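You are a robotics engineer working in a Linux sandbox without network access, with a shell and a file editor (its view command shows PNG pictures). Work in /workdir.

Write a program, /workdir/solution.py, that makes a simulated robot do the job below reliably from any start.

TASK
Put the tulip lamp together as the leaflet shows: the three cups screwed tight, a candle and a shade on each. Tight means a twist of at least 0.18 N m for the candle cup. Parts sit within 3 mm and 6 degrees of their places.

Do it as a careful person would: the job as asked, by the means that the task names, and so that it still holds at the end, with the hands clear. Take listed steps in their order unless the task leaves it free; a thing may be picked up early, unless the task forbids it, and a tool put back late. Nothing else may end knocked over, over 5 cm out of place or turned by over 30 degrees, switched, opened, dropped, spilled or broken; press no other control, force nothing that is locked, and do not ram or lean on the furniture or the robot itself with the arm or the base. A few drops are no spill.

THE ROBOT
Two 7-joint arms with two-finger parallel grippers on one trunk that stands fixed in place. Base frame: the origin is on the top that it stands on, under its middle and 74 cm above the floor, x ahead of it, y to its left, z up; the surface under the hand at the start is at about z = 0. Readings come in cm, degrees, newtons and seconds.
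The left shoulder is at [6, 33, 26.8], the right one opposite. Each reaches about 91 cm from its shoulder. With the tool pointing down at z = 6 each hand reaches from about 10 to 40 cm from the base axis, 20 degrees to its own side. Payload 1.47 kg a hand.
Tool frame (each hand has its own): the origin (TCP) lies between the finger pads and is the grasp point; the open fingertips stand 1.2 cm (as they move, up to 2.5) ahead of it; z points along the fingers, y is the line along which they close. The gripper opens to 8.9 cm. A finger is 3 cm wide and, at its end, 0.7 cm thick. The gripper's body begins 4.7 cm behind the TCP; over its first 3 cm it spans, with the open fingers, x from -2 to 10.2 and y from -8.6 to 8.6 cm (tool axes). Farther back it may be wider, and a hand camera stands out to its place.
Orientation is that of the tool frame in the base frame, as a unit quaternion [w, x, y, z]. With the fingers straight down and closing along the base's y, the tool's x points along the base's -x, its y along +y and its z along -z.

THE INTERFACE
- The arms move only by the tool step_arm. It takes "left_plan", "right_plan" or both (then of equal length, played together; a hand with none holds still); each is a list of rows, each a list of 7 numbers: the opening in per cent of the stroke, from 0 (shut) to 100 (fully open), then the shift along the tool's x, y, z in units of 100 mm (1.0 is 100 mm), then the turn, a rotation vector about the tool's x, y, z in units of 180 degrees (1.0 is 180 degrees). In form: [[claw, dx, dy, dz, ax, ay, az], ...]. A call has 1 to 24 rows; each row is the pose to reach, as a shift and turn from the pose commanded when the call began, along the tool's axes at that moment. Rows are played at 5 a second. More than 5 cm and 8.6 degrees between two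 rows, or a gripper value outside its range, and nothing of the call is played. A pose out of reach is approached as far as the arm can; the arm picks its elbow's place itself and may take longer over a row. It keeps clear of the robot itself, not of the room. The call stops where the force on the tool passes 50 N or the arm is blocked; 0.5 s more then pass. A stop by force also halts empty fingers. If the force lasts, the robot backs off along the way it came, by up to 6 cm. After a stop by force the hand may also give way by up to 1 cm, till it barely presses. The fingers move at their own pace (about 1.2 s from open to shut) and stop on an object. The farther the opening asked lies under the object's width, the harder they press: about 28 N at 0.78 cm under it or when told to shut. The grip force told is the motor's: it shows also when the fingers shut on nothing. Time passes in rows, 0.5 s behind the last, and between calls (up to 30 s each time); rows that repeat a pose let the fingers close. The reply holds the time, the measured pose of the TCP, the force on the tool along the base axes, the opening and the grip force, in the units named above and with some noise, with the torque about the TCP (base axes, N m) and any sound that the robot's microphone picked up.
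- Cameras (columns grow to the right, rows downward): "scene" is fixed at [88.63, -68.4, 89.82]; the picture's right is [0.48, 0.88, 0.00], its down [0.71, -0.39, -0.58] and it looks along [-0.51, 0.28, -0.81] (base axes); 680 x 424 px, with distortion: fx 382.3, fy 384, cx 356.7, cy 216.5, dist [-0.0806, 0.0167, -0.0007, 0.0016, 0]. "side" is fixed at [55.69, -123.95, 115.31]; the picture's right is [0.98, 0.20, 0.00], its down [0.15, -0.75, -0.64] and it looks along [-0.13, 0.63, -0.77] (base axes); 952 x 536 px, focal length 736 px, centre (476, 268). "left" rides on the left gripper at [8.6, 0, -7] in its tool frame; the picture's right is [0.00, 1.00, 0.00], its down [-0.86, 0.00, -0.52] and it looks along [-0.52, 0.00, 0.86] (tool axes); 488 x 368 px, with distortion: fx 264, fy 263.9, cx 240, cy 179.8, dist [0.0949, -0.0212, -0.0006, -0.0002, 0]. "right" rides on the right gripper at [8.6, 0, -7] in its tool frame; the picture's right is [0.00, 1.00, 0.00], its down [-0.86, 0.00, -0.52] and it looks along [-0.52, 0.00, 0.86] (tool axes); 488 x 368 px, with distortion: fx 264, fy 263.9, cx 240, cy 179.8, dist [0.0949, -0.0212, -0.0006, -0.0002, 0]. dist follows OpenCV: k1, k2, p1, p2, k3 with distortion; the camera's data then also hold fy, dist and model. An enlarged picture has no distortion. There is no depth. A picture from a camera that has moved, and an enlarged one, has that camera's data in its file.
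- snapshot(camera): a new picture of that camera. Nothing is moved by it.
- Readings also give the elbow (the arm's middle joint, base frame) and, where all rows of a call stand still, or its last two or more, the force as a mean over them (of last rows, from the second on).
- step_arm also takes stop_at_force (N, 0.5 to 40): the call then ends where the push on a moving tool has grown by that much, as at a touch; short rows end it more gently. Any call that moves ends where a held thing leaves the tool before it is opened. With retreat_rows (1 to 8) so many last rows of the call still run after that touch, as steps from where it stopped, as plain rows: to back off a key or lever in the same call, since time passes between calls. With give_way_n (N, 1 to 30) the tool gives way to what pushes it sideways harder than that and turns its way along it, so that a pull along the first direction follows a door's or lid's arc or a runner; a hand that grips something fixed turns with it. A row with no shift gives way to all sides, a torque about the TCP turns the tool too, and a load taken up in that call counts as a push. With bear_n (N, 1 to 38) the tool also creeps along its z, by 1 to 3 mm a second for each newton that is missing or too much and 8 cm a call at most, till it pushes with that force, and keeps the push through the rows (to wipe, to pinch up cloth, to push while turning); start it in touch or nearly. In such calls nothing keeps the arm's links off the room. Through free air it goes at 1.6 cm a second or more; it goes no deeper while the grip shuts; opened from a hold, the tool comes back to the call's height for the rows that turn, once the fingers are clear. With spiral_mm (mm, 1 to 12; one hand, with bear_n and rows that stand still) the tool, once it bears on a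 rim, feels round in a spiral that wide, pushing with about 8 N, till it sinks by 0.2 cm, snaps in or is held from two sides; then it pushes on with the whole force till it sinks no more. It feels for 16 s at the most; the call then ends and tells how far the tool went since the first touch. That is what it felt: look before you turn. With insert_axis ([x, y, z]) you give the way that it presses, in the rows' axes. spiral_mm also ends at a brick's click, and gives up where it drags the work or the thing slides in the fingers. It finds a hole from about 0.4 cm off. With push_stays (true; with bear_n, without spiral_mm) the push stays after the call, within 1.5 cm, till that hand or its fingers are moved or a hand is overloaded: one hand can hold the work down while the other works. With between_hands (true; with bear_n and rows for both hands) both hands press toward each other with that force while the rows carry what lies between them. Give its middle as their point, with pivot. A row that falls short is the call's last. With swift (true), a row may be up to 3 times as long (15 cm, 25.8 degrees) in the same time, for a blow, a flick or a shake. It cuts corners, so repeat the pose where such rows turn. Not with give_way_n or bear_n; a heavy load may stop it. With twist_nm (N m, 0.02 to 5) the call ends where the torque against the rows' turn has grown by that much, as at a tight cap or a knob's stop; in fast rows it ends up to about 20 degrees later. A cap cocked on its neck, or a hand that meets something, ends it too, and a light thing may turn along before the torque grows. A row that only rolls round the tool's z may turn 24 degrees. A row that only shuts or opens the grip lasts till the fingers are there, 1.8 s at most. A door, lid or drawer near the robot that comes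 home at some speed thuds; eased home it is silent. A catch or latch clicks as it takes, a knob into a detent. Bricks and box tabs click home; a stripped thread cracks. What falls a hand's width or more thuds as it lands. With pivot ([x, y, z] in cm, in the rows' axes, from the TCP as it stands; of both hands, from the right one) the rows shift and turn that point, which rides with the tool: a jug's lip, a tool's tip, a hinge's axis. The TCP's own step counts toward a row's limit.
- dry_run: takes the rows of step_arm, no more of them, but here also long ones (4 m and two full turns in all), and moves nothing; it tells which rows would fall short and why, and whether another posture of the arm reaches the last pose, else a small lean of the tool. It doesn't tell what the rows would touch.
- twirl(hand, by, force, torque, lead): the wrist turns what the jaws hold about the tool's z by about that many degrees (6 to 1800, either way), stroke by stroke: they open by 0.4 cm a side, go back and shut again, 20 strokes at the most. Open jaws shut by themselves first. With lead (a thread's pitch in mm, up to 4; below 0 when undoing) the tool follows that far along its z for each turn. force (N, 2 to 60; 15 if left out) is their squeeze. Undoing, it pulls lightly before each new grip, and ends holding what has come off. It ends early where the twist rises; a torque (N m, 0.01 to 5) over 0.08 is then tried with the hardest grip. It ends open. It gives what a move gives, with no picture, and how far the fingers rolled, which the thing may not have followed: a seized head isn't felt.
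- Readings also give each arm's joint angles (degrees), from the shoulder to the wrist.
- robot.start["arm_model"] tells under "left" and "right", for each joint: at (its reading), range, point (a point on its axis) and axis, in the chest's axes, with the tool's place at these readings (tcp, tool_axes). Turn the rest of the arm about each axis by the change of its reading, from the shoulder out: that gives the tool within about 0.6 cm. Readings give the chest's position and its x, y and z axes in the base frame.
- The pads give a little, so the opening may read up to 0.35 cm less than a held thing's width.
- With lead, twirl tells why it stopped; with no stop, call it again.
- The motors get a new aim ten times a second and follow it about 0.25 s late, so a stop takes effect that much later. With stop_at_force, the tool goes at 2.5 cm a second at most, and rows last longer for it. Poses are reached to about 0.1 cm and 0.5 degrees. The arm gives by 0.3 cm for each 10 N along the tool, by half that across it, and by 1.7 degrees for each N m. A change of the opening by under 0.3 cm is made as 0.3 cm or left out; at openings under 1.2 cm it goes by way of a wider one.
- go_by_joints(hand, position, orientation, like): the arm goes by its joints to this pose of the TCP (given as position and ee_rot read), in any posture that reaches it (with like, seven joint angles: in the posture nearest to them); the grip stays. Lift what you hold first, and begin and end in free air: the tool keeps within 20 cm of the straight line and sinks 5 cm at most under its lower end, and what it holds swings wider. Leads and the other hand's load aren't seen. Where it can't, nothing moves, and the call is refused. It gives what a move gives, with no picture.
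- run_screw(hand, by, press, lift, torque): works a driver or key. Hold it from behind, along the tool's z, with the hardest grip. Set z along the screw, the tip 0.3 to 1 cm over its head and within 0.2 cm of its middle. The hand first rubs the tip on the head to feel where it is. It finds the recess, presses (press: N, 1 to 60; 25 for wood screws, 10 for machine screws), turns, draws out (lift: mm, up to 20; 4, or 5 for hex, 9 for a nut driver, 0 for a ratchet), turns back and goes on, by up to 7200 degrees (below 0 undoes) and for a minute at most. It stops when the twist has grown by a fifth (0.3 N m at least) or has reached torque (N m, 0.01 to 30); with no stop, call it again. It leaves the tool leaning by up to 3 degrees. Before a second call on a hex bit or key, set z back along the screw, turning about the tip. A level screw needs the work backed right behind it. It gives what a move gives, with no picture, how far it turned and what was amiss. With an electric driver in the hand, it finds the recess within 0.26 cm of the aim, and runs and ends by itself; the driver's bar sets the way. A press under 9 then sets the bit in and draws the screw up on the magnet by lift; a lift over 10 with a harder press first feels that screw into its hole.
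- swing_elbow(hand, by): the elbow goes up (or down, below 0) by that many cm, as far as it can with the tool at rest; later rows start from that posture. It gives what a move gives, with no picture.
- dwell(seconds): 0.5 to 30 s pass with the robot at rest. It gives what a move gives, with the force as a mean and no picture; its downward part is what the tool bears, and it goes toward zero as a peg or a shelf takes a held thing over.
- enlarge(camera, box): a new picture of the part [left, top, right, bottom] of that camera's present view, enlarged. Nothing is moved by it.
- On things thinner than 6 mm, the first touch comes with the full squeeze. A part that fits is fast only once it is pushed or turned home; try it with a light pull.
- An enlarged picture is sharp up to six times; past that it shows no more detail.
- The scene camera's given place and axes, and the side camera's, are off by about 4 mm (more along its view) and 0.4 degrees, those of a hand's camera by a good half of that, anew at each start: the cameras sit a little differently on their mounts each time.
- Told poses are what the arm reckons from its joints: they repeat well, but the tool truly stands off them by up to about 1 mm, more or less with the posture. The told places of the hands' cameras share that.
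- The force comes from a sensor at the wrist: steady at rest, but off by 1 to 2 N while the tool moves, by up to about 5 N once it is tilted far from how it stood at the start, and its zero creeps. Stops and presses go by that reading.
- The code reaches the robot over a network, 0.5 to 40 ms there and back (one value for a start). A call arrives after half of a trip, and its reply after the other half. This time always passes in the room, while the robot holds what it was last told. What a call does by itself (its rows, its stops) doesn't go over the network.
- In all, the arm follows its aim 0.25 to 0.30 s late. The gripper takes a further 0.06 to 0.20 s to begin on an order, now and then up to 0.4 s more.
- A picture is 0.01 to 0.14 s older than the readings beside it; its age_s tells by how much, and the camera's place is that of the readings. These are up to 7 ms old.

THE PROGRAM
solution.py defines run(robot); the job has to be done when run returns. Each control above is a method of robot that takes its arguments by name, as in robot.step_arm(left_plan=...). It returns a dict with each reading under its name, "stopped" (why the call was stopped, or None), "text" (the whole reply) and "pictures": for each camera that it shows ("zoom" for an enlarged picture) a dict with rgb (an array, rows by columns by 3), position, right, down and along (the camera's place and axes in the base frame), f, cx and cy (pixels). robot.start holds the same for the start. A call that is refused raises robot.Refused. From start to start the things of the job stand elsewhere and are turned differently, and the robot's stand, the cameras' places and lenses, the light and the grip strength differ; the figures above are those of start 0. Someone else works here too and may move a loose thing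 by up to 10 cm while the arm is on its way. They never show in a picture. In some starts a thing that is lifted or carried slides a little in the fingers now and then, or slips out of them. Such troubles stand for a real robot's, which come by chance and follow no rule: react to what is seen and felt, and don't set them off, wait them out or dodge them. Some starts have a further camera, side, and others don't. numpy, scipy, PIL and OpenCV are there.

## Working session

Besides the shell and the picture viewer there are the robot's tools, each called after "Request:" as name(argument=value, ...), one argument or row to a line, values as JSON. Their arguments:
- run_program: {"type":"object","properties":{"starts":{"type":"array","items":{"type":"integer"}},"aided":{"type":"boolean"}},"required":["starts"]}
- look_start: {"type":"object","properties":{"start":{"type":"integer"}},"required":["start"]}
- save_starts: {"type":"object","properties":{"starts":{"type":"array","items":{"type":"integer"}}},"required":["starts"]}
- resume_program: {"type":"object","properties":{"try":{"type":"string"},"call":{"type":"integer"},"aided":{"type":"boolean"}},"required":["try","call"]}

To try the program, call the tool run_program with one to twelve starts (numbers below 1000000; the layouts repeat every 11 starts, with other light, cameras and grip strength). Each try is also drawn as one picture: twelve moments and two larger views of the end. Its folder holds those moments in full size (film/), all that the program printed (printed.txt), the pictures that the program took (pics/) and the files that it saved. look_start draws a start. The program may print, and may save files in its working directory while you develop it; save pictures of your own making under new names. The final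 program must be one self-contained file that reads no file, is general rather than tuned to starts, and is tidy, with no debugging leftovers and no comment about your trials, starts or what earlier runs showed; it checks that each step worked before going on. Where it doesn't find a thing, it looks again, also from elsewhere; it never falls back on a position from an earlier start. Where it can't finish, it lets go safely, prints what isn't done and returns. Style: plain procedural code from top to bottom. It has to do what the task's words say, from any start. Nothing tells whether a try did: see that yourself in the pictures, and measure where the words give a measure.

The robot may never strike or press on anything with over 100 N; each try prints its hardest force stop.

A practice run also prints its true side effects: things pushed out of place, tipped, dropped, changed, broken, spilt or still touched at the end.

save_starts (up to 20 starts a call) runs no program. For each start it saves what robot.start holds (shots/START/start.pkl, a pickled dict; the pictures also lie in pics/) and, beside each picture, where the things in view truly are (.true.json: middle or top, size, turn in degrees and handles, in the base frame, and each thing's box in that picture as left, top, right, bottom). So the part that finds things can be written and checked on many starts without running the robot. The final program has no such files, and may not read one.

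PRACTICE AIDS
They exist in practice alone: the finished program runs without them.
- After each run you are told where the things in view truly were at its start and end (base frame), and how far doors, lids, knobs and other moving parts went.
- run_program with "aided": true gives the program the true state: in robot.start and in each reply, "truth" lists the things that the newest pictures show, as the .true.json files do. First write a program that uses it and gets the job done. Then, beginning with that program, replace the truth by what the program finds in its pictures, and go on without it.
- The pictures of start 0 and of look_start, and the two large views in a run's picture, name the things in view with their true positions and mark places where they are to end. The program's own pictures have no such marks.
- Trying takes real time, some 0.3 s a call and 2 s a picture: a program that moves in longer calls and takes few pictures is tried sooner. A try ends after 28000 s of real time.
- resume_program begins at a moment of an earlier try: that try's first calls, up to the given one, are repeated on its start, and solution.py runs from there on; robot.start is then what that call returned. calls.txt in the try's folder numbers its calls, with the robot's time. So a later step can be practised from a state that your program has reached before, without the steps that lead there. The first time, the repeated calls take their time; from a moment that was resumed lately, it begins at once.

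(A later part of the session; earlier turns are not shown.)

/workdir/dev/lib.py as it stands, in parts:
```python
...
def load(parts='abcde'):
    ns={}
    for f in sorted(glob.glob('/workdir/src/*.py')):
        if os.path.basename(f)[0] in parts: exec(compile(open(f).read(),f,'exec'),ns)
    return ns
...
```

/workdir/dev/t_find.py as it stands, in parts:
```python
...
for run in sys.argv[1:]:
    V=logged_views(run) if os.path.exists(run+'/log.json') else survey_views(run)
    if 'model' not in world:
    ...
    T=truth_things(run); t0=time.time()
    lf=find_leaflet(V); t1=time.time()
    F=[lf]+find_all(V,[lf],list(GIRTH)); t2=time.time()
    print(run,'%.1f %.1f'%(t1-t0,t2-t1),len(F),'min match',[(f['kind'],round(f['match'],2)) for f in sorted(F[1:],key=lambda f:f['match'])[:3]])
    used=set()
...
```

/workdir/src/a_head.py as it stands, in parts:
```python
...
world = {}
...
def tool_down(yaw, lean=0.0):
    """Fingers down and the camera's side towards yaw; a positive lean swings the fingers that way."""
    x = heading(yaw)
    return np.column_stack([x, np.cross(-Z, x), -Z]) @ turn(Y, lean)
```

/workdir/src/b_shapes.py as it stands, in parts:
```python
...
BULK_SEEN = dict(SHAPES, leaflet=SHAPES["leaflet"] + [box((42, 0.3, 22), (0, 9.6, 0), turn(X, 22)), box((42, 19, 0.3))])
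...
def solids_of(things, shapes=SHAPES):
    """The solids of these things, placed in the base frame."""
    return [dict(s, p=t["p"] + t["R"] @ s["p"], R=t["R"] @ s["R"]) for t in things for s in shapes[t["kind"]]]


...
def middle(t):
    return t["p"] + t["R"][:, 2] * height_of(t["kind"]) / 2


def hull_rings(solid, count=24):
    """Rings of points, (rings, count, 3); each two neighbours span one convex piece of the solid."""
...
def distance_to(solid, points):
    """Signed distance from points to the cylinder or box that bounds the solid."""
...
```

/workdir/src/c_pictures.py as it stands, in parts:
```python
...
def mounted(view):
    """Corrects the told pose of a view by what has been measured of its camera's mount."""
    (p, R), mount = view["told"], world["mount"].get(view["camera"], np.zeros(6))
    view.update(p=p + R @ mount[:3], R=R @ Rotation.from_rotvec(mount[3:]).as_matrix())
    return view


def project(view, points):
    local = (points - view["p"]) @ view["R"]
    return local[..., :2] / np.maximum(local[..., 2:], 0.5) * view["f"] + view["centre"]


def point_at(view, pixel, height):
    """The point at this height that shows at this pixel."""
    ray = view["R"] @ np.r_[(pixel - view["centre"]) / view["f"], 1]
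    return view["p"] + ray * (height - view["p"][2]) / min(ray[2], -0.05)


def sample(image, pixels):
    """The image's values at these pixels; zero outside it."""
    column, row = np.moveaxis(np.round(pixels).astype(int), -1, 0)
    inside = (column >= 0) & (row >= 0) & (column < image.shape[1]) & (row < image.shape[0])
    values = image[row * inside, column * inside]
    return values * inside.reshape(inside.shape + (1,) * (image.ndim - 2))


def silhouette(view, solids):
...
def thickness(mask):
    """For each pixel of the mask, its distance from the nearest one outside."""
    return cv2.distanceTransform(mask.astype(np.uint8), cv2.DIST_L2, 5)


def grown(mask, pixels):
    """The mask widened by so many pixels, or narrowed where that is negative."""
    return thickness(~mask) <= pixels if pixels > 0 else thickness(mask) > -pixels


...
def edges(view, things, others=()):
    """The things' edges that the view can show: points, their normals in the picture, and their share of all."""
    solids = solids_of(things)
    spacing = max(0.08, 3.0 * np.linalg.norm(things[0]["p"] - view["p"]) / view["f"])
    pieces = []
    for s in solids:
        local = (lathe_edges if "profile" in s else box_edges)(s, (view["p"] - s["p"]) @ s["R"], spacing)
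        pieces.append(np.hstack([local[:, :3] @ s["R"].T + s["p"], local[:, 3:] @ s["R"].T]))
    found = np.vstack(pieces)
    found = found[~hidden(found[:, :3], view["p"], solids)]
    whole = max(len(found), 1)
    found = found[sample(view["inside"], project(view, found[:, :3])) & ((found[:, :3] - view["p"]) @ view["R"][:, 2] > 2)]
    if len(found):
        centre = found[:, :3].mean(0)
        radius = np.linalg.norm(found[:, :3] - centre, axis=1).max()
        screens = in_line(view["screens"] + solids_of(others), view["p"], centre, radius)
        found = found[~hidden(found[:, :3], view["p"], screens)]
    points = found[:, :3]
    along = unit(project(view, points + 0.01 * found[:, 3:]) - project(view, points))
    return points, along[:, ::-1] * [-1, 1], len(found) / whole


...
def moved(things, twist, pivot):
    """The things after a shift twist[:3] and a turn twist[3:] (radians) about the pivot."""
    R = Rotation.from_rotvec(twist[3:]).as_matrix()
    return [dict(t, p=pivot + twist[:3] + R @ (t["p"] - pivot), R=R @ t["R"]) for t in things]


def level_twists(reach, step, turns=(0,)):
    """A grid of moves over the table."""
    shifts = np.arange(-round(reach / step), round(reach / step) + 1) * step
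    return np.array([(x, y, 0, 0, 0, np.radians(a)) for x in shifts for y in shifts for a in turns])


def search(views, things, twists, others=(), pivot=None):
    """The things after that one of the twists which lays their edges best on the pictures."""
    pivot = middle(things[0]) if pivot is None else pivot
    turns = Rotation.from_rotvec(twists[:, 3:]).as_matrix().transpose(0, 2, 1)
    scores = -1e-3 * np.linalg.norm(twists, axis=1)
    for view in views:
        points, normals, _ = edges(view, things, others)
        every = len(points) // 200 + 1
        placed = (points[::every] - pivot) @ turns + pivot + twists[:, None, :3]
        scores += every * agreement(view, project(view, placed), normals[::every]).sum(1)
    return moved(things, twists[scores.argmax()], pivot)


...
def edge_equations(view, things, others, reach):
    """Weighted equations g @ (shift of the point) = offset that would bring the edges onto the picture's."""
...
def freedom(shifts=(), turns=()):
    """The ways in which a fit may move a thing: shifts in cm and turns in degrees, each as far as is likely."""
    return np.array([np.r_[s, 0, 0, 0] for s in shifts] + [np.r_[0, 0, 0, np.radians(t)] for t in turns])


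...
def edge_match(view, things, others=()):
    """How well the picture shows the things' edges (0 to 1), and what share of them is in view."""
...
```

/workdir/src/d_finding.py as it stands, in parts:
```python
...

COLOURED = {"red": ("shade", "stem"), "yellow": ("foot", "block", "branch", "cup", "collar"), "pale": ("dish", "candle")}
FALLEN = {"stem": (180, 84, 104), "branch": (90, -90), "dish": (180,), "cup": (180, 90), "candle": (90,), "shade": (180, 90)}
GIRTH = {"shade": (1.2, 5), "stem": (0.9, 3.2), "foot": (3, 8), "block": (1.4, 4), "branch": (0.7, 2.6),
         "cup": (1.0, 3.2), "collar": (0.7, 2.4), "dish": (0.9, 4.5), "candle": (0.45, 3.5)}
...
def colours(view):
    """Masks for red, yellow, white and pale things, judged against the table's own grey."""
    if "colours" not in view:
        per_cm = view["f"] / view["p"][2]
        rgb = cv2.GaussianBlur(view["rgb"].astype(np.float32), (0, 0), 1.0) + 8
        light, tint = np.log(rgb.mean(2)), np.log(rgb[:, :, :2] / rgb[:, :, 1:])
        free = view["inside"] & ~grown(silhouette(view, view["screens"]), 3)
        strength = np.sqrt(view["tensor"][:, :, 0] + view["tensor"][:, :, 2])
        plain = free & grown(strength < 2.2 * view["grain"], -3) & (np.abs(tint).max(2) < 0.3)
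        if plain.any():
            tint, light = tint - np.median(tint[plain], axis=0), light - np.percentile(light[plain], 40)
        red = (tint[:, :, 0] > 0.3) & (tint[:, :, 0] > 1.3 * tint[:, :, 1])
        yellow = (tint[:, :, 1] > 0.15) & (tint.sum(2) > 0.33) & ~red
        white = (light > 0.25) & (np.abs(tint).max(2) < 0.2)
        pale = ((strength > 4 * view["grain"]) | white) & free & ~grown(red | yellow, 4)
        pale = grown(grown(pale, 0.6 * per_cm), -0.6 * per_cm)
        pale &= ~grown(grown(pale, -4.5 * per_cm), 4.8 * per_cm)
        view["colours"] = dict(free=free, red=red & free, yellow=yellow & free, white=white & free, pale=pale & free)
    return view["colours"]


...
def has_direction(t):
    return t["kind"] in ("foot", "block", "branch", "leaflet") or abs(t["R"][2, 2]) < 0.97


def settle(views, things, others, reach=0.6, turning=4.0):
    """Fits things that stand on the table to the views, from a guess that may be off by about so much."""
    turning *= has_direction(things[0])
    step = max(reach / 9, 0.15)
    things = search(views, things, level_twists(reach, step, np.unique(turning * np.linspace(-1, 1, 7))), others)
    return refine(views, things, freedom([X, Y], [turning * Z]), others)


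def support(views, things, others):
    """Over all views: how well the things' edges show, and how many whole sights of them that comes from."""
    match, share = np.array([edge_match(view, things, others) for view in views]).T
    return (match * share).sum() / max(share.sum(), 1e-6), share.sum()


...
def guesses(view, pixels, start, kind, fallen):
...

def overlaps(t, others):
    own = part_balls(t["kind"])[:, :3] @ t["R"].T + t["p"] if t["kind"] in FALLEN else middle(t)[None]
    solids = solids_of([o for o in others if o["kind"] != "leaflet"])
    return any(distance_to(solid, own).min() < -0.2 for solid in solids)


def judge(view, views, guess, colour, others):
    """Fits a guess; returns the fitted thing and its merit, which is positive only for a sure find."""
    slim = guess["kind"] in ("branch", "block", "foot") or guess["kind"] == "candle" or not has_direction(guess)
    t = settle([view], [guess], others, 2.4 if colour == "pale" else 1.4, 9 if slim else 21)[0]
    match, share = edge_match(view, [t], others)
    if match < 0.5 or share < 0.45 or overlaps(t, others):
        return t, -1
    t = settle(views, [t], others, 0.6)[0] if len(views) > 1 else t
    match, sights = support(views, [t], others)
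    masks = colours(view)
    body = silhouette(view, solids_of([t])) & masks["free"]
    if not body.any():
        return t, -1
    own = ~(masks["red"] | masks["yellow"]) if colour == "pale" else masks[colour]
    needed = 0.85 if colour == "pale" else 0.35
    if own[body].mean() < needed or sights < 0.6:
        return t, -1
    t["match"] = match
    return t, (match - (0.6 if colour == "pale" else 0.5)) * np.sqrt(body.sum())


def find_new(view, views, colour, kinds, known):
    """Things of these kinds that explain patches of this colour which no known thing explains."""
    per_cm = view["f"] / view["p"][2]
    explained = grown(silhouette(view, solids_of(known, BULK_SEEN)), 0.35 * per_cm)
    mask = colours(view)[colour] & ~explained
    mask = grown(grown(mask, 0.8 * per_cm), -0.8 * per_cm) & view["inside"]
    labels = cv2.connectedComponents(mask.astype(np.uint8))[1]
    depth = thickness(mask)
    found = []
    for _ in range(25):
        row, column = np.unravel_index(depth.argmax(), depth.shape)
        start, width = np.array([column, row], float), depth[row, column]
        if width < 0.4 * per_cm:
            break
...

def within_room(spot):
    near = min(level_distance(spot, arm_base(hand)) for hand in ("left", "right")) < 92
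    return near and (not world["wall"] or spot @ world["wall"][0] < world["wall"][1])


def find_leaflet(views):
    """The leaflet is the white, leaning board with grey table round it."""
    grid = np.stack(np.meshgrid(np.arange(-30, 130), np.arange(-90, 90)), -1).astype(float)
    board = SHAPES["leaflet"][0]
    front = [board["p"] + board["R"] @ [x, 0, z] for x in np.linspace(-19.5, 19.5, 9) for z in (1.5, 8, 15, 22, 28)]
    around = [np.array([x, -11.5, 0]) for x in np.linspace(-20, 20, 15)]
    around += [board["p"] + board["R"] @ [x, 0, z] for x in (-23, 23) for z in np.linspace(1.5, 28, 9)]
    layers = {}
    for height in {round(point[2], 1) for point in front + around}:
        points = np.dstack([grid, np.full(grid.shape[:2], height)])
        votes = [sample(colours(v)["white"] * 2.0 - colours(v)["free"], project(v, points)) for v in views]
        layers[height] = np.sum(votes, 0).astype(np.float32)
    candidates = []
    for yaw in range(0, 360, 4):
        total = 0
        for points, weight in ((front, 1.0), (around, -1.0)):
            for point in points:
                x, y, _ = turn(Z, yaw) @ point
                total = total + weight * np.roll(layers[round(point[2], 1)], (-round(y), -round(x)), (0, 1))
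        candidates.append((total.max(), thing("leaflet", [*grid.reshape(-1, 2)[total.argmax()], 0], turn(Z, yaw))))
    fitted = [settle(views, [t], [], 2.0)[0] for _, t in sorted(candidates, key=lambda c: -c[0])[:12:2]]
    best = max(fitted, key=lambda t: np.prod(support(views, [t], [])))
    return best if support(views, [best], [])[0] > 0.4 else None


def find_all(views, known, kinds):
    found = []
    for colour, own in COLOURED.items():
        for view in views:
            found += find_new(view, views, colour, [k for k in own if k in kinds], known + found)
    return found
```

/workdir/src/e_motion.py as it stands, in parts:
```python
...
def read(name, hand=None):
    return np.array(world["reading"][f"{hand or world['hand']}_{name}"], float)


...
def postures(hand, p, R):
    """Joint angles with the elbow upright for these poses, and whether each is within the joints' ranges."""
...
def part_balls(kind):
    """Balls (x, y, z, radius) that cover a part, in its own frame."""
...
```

```bash
cd /workdir; python - <<'E'
s=open('src/d_finding.py').read()
a=s.index('def overlaps'); b=s.index('def within_room')
s=s[:a]+'''def overlaps(t, others):
    own = part_balls(t["kind"])[:, :3] @ t["R"].T + t["p"] if t["kind"] in COUNT and t["kind"] not in ("foot", "block") else middle(t)[None]
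    solids = solids_of([o for o in others if o["kind"] != "leaflet"] + world["fixtures"])
    return any(distance_to(solid, own).min() < -0.1 for solid in solids)


def judge(view, views, guess, colour, others):
    """Fits a guess; returns the fitted thing and its merit, which is positive only for a sure find."""
    slim = guess["kind"] in ("branch", "block", "candle")
    t = settle([view], [guess], others, 2.4 if colour == "pale" else 1.6, 9 if slim else 21)[0]
    match, share = edge_match(view, [t], others)
    if match < 0.5 or share < 0.45:
        return t, -1
    t = settle(views, [t], others, 0.6)[0] if len(views) > 1 else t
    t["match"], sights = support(views, [t], others)
    masks = colours(view)
    body = silhouette(view, solids_of([t])) & masks["free"]
    own = ~(masks["red"] | masks["yellow"]) if colour == "pale" else masks[colour]
    if not body.any() or own[body].mean() < (0.85 if colour == "pale" else 0.35) or sights < 0.6:
        return t, -1
    size = np.sqrt(body.sum()) * np.linalg.norm(t["p"] - view["p"]) / view["f"]
    return t, (t["match"] - SURE) * size * min(sights, 2.5)


def patches(view, colour, known):
    """Patches of this colour that no known thing explains: thickest pixel, half width in cm, and pixels."""
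    per_cm = view["f"] / view["p"][2]
    mask = colours(view)[colour] & ~grown(silhouette(view, solids_of(known, BULK_SEEN)), 0.35 * per_cm)
    mask = grown(grown(mask, 0.8 * per_cm), -0.8 * per_cm) & grown(view["inside"], -2)
    labels, depth = cv2.connectedComponents(mask.astype(np.uint8))[1], thickness(mask)
    for _ in range(20):
        row, column = np.unravel_index(depth.argmax(), depth.shape)
        start, width = np.array([column, row], float), depth[row, column]
        if width < 0.4 * per_cm:
            return
        spot = point_at(view, start, 1.5)
        if within_room(spot):
            pixels = np.argwhere(labels == labels[row, column])[:, ::-1].astype(float)
            yield start, width * ((spot - view["p"]) @ view["R"][:, 2]) / view["f"], pixels
        cv2.circle(depth, (int(column), int(row)), int(2 * width + 1.0 * per_cm), 0, -1)


def find_group(views, colour, kinds, known, fallen):
    """Things of these kinds that the views show besides the known ones, the surest first."""
    candidates = []
    for view in views:
        certain = [t for _, t in candidates if t["match"] > 0.75 and t["kind"] == kinds[0]]
        for start, girth, pixels in patches(view, colour, known + certain):
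            for kind in [k for k in kinds if GIRTH[k][0] < girth < GIRTH[k][1]]:
                for guess in guesses(view, pixels, start, kind, fallen):
                    t, merit = judge(view, views, guess, colour, known + certain)
                    if merit > 0:
                        candidates.append((merit, t))
    found = []
    for _, t in sorted(candidates, key=lambda candidate: -candidate[0]):
        if not overlaps(t, known + found) and not any(overlaps(other, [t]) for other in found):
            found.append(t)
    return found


'''+s[b:]
a=s.index('def find_all')
s=s[:a]+'''def find_all(views, known, missing):
    """New things in the views; missing tells how many of each kind there are to be found."""
    found = []
    for fallen in (False, True):
        for colour, kinds in GROUPS:
            short = {kind: missing.get(kind, 0) - sum(t["kind"] == kind for t in found) for kind in kinds}
            kinds = [kind for kind in kinds if short[kind] > 0 and (kind in FALLEN or not fallen)]
            for t in find_group(views, colour, kinds, known + found, fallen) if kinds else ():
                short[t["kind"]] -= 1
                found += [t] * (short[t["kind"]] >= 0)
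    return found
'''
s=s.replace('''COLOURED = {"red": ("shade", "stem"), "yellow": ("foot", "block", "branch", "cup", "collar"), "pale": ("dish", "candle")}
''','''COUNT = dict(foot=1, block=1, stem=1, collar=1, branch=1, dish=3, cup=3, candle=3, shade=3)
GROUPS = (("red", ("shade", "stem")), ("yellow", ("foot",)), ("yellow", ("block",)), ("yellow", ("branch",)),
          ("yellow", ("cup", "collar")), ("pale", ("dish", "candle")))
SURE = 0.56
''')
s=s.replace('''    step = max(reach / 9, 0.15)
    things = search(views, things, level_twists(reach, step, np.unique(turning * np.linspace(-1, 1, 7))), others)
''','''    turns = np.unique(turning * np.linspace(-1, 1, 7))
    things = search(views, things, level_twists(reach, max(reach / 8, 0.2), turns), others)
''')
s=s.replace('''    return t["kind"] in ("foot", "block", "branch", "leaflet") or''','''    return t["kind"] in ("block", "branch", "leaflet") or''')
open('src/d_finding.py','w').write(s)
s=open('src/c_pictures.py').read()
s=s.replace('''    solids = solids_of(things)
    spacing =''','''    solids = solids_of(things)
    if not sample(view["inside"], project(view, np.vstack([hull_rings(s, 6).reshape(-1, 3) for s in solids]))).any() and things[0]["kind"] != "leaflet":
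        return np.zeros((0, 3)), np.zeros((0, 2)), 0.0
    spacing =''').replace('every = len(points) // 200 + 1','every = len(points) // 100 + 1')
open('src/c_pictures.py','w').write(s)
s=open('dev/t_find.py').read()
s=s.replace("find_all(V,[lf],list(GIRTH))","find_all(V,[lf],COUNT)").replace("round(f['match'],2)) for f","round(float(f['match']),2)) for f")
open('dev/t_find.py','w').write(s)
E
(python dev/t_find.py runs/012_start{1,15,2,5} runs/011_start0 > /tmp/a.txt 2>&1 &  python dev/t_find.py runs/012_start{6,8,9,21} runs/011_start{4,7} > /tmp/b.txt 2>&1; wait); cat /tmp/a.txt /tmp/b.txt
```

```text
runs/012_start1 2.5 19.2 18 min match [('branch', 0.73), ('candle', 0.77), ('dish', 0.79)]
runs/012_start15 2.5 17.8 18 min match [('branch', 0.73), ('shade', 0.78), ('foot', 0.79)]
runs/012_start2 2.6 21.0 18 min match [('branch', 0.63), ('candle', 0.68), ('stem', 0.73)]
   MISS leaflet [63.4 10.9] 72.7
   EXTRA leaflet [ 9.9 60.1 13.1] 1.0 0
runs/012_start5 2.5 16.5 18 min match [('branch', 0.65), ('foot', 0.73), ('dish', 0.75)]
runs/011_start0 1.8 10.9 18 min match [('branch', 0.7), ('dish', 0.72), ('foot', 0.78)]
runs/012_start6 2.5 35.8 17 min match [('stem', 0.57), ('foot', 0.61), ('candle', 0.61)]
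   MISS branch [ 44.7 -18.9] 99
   MISS candle [ 21.1 -37.5] 36.7
   EXTRA candle [42.5 -3.4  1. ] 0.0 0.61
runs/012_start8 2.7 20.2 18 min match [('candle', 0.64), ('candle', 0.64), ('branch', 0.67)]
runs/012_start9 2.4 19.1 17 min match [('branch', 0.71), ('dish', 0.77), ('dish', 0.78)]
   MISS collar [18.8 19.1] 99
runs/012_start21 2.5 17.8 18 min match [('candle', 0.59), ('stem', 0.65), ('branch', 0.67)]
runs/011_start4 1.8 10.0 17 min match [('branch', 0.7), ('candle', 0.75), ('dish', 0.75)]
   MISS shade [ 3.5 -9.9] 25.8
runs/011_start7 1.8 16.0 18 min match [('branch', 0.66), ('dish', 0.77), ('dish', 0.78)]
```

```bash
cd /workdir; python - <<'E'
s=open('src/d_finding.py').read()
s=s.replace('''        view["colours"] = dict(free=free, red=red & free, yellow=yellow & free, white=white & free, pale=pale & free)''',
'''        paper = grown(grown(white & free, 3 * per_cm), -3 * per_cm)
        paper &= grown(paper & grown(red | yellow, -2) & ~grown(~paper, 0.5 * per_cm), 9 * per_cm)
        view["colours"] = dict(free=free, red=red & free, yellow=yellow & free, paper=paper & free, pale=pale & free)''')
s=s.replace('colours(v)["white"] * 2.0','colours(v)["paper"] * 2.0').replace("red, yellow, white and pale things","red, yellow and pale things and for printed paper")
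open('src/d_finding.py','w').write(s)
s=open('src/c_pictures.py').read()
s+='''

def calibrate(views, things):
    """Fits the mount of the views' camera together with the level place of things that they all show."""
    camera, pivot = views[0]["camera"], things[0]["p"]
    likely = np.r_[[0.25] * 3, [np.radians(0.3)] * 3]
    ways = freedom([X, Y])
    for reach in (0.6, 0.4, 0.3, 0.2, 0.15, 0.1, 0.08, 0.08):
        mount = world["mount"].get(camera, np.zeros(6))
        rows, offsets = [np.eye(8)], [np.r_[-mount / likely, 0, 0]]
        for view in views:
            points, g, offset = edge_equations(mounted(view), things, (), reach)
            own = -np.hstack([g @ view["R"], np.cross(points - view["p"], g) @ view["R"]]) * likely
            rows.append(np.hstack([own, g[:, :2]]) * 0.3)
            offsets.append(offset * 0.3)
        change = np.linalg.lstsq(np.vstack(rows), np.concatenate(offsets), rcond=None)[0]
        world["mount"][camera] = mount + change[:6] * likely
        things = moved(things, change[6:] @ ways, pivot)
    for view in views:
        mounted(view)
    return things
'''
open('src/c_pictures.py','w').write(s)
s=open('dev/t_find.py').read()
s=s.replace("""    lf=find_leaflet(V); t1=time.time()
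    F=[lf]+find_all(V,[lf],COUNT); t2=time.time()""","""    main=V[-1]['camera']; O=[v for v in V if v['camera']!=main]; V=[v for v in V if v['camera']==main]
    lf=find_leaflet(V); ft=find_all(V,[lf],dict(foot=1)); ft=calibrate(V,ft); t1=time.time()
    print('   mount',(world['mount'][main]*[10,10,10,57,57,57]).round(2))
    F=[lf]+ft; F+=find_all(V,F,dict(COUNT,foot=0))
    F+=find_all(O,F,{k:n-sum(f['kind']==k for f in F) for k,n in COUNT.items()}) if O else []; t2=time.time()""").replace("    V=logged","    world['mount']={}\n    V=logged")
open('dev/t_find.py','w').write(s)
E
(python dev/t_find.py runs/012_start{1,15,2,5} runs/011_start0 > /tmp/a.txt 2>&1 &  python dev/t_find.py runs/012_start{6,8,9,21} runs/011_start{4,7} > /tmp/b.txt 2>&1; wait); cat /tmp/a.txt /tmp/b.txt
```

```text
   mount [ 0.49  1.05  0.46 -0.13  0.1  -0.01]
runs/012_start1 3.3 13.2 18 min match [('branch', 0.76), ('foot', 0.8), ('candle', 0.82)]
   mount [-0.11  1.57  0.8  -0.07  0.05  0.22]
runs/012_start15 3.6 13.8 18 min match [('branch', 0.75), ('shade', 0.78), ('foot', 0.79)]
   mount [-0.48  0.18 -5.28 -0.05  0.16  0.02]
runs/012_start2 3.7 17.0 18 min match [('candle', 0.74), ('branch', 0.74), ('foot', 0.77)]
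   mount [ 1.28  0.8  -1.83 -0.11  0.14 -0.08]
runs/012_start5 3.9 13.4 18 min match [('foot', 0.73), ('branch', 0.75), ('dish', 0.82)]
   mount [-0.68  0.23 -2.85 -0.15 -0.02 -0.06]
runs/011_start0 2.3 8.3 18 min match [('branch', 0.75), ('foot', 0.78), ('dish', 0.83)]
   mount [ 1.67  1.54 -5.97 -0.08  0.21 -0.07]
runs/012_start6 4.0 14.4 18 min match [('foot', 0.61), ('candle', 0.7), ('branch', 0.73)]
   mount [ 0.57 -0.97  1.32  0.07  0.36 -0.03]
runs/012_start8 3.2 17.6 18 min match [('branch', 0.74), ('foot', 0.75), ('candle', 0.81)]
   mount [-0.75  0.89 -1.46 -0.06  0.02  0.05]
runs/012_start9 3.0 12.2 18 min match [('branch', 0.75), ('foot', 0.8), ('candle', 0.8)]
   mount [ 0.42  0.11 -2.25 -0.08  0.15 -0.08]
runs/012_start21 3.1 16.3 18 min match [('candle', 0.65), ('branch', 0.73), ('candle', 0.73)]
   mount [-0.55  0.83 -1.62 -0.08 -0.05 -0.03]
runs/011_start4 2.3 6.5 18 min match [('branch', 0.76), ('foot', 0.78), ('candle', 0.8)]
   mount [-0.27  0.67 -2.96 -0.06  0.   -0.14]
runs/011_start7 2.5 15.3 18 min match [('branch', 0.75), ('candle', 0.79), ('foot', 0.79)]
```

```bash
cd /workdir
grep -n -B4 -A3 twirl runs/0{08,09,10}_start10/calls.txt | cut -c1-220 | head -40; python - <<'E'
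import sys; sys.path.insert(0,'dev')
from lib import *
L=json.load(open('runs/012_start15/log.json')); world.update(model=L['model'],chest=np.array(L['chest']),hand='left')
print(np.array(L['model']['left']['range']).T)
for z in (3,8,13,20,28):
    r=np.arange(10,80.); q,ok=postures('left',np.array([[6+a,33,z] for a in r]),np.array([tool_down(0)]*len(r)))
    print(z,r[ok].min(),r[ok].max(),q[ok][0].round(), q[r==18][0].round())
E
```

```text
runs/009_start10/calls.txt-94-94 131.7 s step_arm
runs/009_start10/calls.txt-95-95 131.7 s enlarge
runs/009_start10/calls.txt-96-96 132.4 s step_arm
runs/009_start10/calls.txt-97-97 134.1 s step_arm
runs/009_start10/calls.txt:98:98 209.5 s twirl
runs/009_start10/calls.txt:99:99 222.6 s twirl
runs/009_start10/calls.txt:100:100 235.4 s twirl
--
runs/010_start10/calls.txt-94-94 131.7 s step_arm
runs/010_start10/calls.txt-95-95 131.7 s enlarge
runs/010_start10/calls.txt-96-96 132.4 s step_arm
runs/010_start10/calls.txt-97-97 134.1 s step_arm
runs/010_start10/calls.txt:98:98 209.5 s twirl
runs/010_start10/calls.txt-99-99 209.5 s snapshot
runs/010_start10/calls.txt-100-100 210.7 s step_arm
runs/010_start10/calls.txt-101-101 215.2 s go_by_joints
--
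runs/010_start10/calls.txt-108-108 224.7 s enlarge
runs/010_start10/calls.txt-109-109 225.4 s step_arm
runs/010_start10/calls.txt-110-110 227.1 s step_arm
runs/010_start10/calls.txt-111-111 227.1 s snapshot
runs/010_start10/calls.txt:112:112 302.0 s twirl
runs/010_start10/calls.txt-113-113 302.0 s snapshot
runs/010_start10/calls.txt-114-114 303.7 s step_arm
runs/010_start10/calls.txt-115-115 304.9 s step_arm
[[-175. -116. -175.   -3. -175.  -95. -175.]
 [ 175.  118.  175.  181.  175.  178.  175.]]
3 23.0 72.0 [  0. -20.   0. 177.   0.  23.   0.] [  0. -38.   0. 187.   0.  31.   0.]
8 22.0 71.0 [  0. -39.   0. 177.   0.  42.   0.] [  0. -56.   0. 184.   0.  52.   0.]
13 18.0 71.0 [  0. -64.   0. 178.   0.  66.   0.] [  0. -64.   0. 178.   0.  66.   0.]
20 10.0 69.0 [  0. -94.   0. 172.   0. 102.   0.] [  0. -66.   0. 167.   0.  79.   0.]
28 10.0 66.0 [  0. -83.   0. 157.   0. 106.   0.] [  0. -63.   0. 153.   0.  90.   0.]
```

```bash
cd /workdir; sed -n '/^def run/,$p' runs/010_start10/solution.py | head -70; grep -n -i "roll\|stroke" runs/010_start10/printed.txt | cut -c1-400 | head
```

```text
def run(robot):
    init(robot); S['v']=0
    S['model']=MODEL; S['chest']=np.array([0.01,0,26.83])
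    h='left'; S[h][2]=70
    robot.start['pictures']={h:robot.snapshot(camera=h)['pictures'][h]}
    def tr(*names):
        t=robot.snapshot(camera='scene')['truth']
        t=t['things'] if isinstance(t,dict) else t
        print('   TRUE',[(x['name'],x['centre'],x['yaw'],x['tilt']) for x in t if x['centre'][2]>5 and 'leaf' not in x['name'] and any(n in x['name'] for n in names)])
    move(robot,h,[*L,28])
    z=pick(robot,h,(45.4,44),1.4,4.2,120); put(robot,h,L+8.5*U,45,z,11,9.6,4.2,False); tr('cup','branch','dish')
    r=robot.twirl(hand=h,by=1800,lead=1.0,torque=0.25); brief(r); print(r[h+'_position'][2]-z); tr('cup','branch','dish','foot')
    S[h]=[np.array(r[h+'_position']),rot_of(r[h+'_ee_rot']),70]; S['r']=r
    brief(move(robot,h,S[h][0],claw=0,hold=2))
    for i in range(7):
        brief(move(robot,h,S[h][0],S[h][1]@Rot.from_euler('z',1.5,degrees=True).as_matrix(),hold=2))
    tr('cup','branch','dish','foot')
    move(robot,h,S[h][0],claw=70,hold=1)
    move(robot,h,[*(L+8.5*U),28])
    z=pick(robot,h,(25.3,8.7),4.0,1.9,-20); put(robot,h,L,45,z,15.8,13.4,1.9); tr('white')
    z=pick(robot,h,(23.0,1.6),4.3,5.7,0)
    move(robot,h,[23,1.6,33]); jump(robot,h,[*L,33],down(45))
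    zoom(robot,h,[*L,25],16)
    move(robot,h,[*L,16.3+z],step=2)
    r=move(robot,h,[*L,14.2+z],step=.4,stop_at_force=5); brief(r); print(r[h+'_position'][2]-z); tr('shade')
    move(robot,h,S[h][0],claw=85,hold=2); move(robot,h,[*L,33]); tr('shade','white')
    for P in ([*L,14],[*(L+8.5*U),11]):
        p,R=look(robot,h,P,150,12,24,0); 
        p,R=look(robot,h,P,100,20,26,0); jump(robot,h,p+[0,0,6],R); move(robot,h,p); zoom(robot,h,P,7)
6:   t 302.0 [41.41, 34.23, 13.25] F [0.0, 0.0, -0.1] T [-0.01, 0.0, 0.01] 6.32 0.0 q7 -83.6 ['fingers rolled: 1088.0', 'strokes: 8', 'stopped: the twist at the wrist rose to the torque asked for']
```

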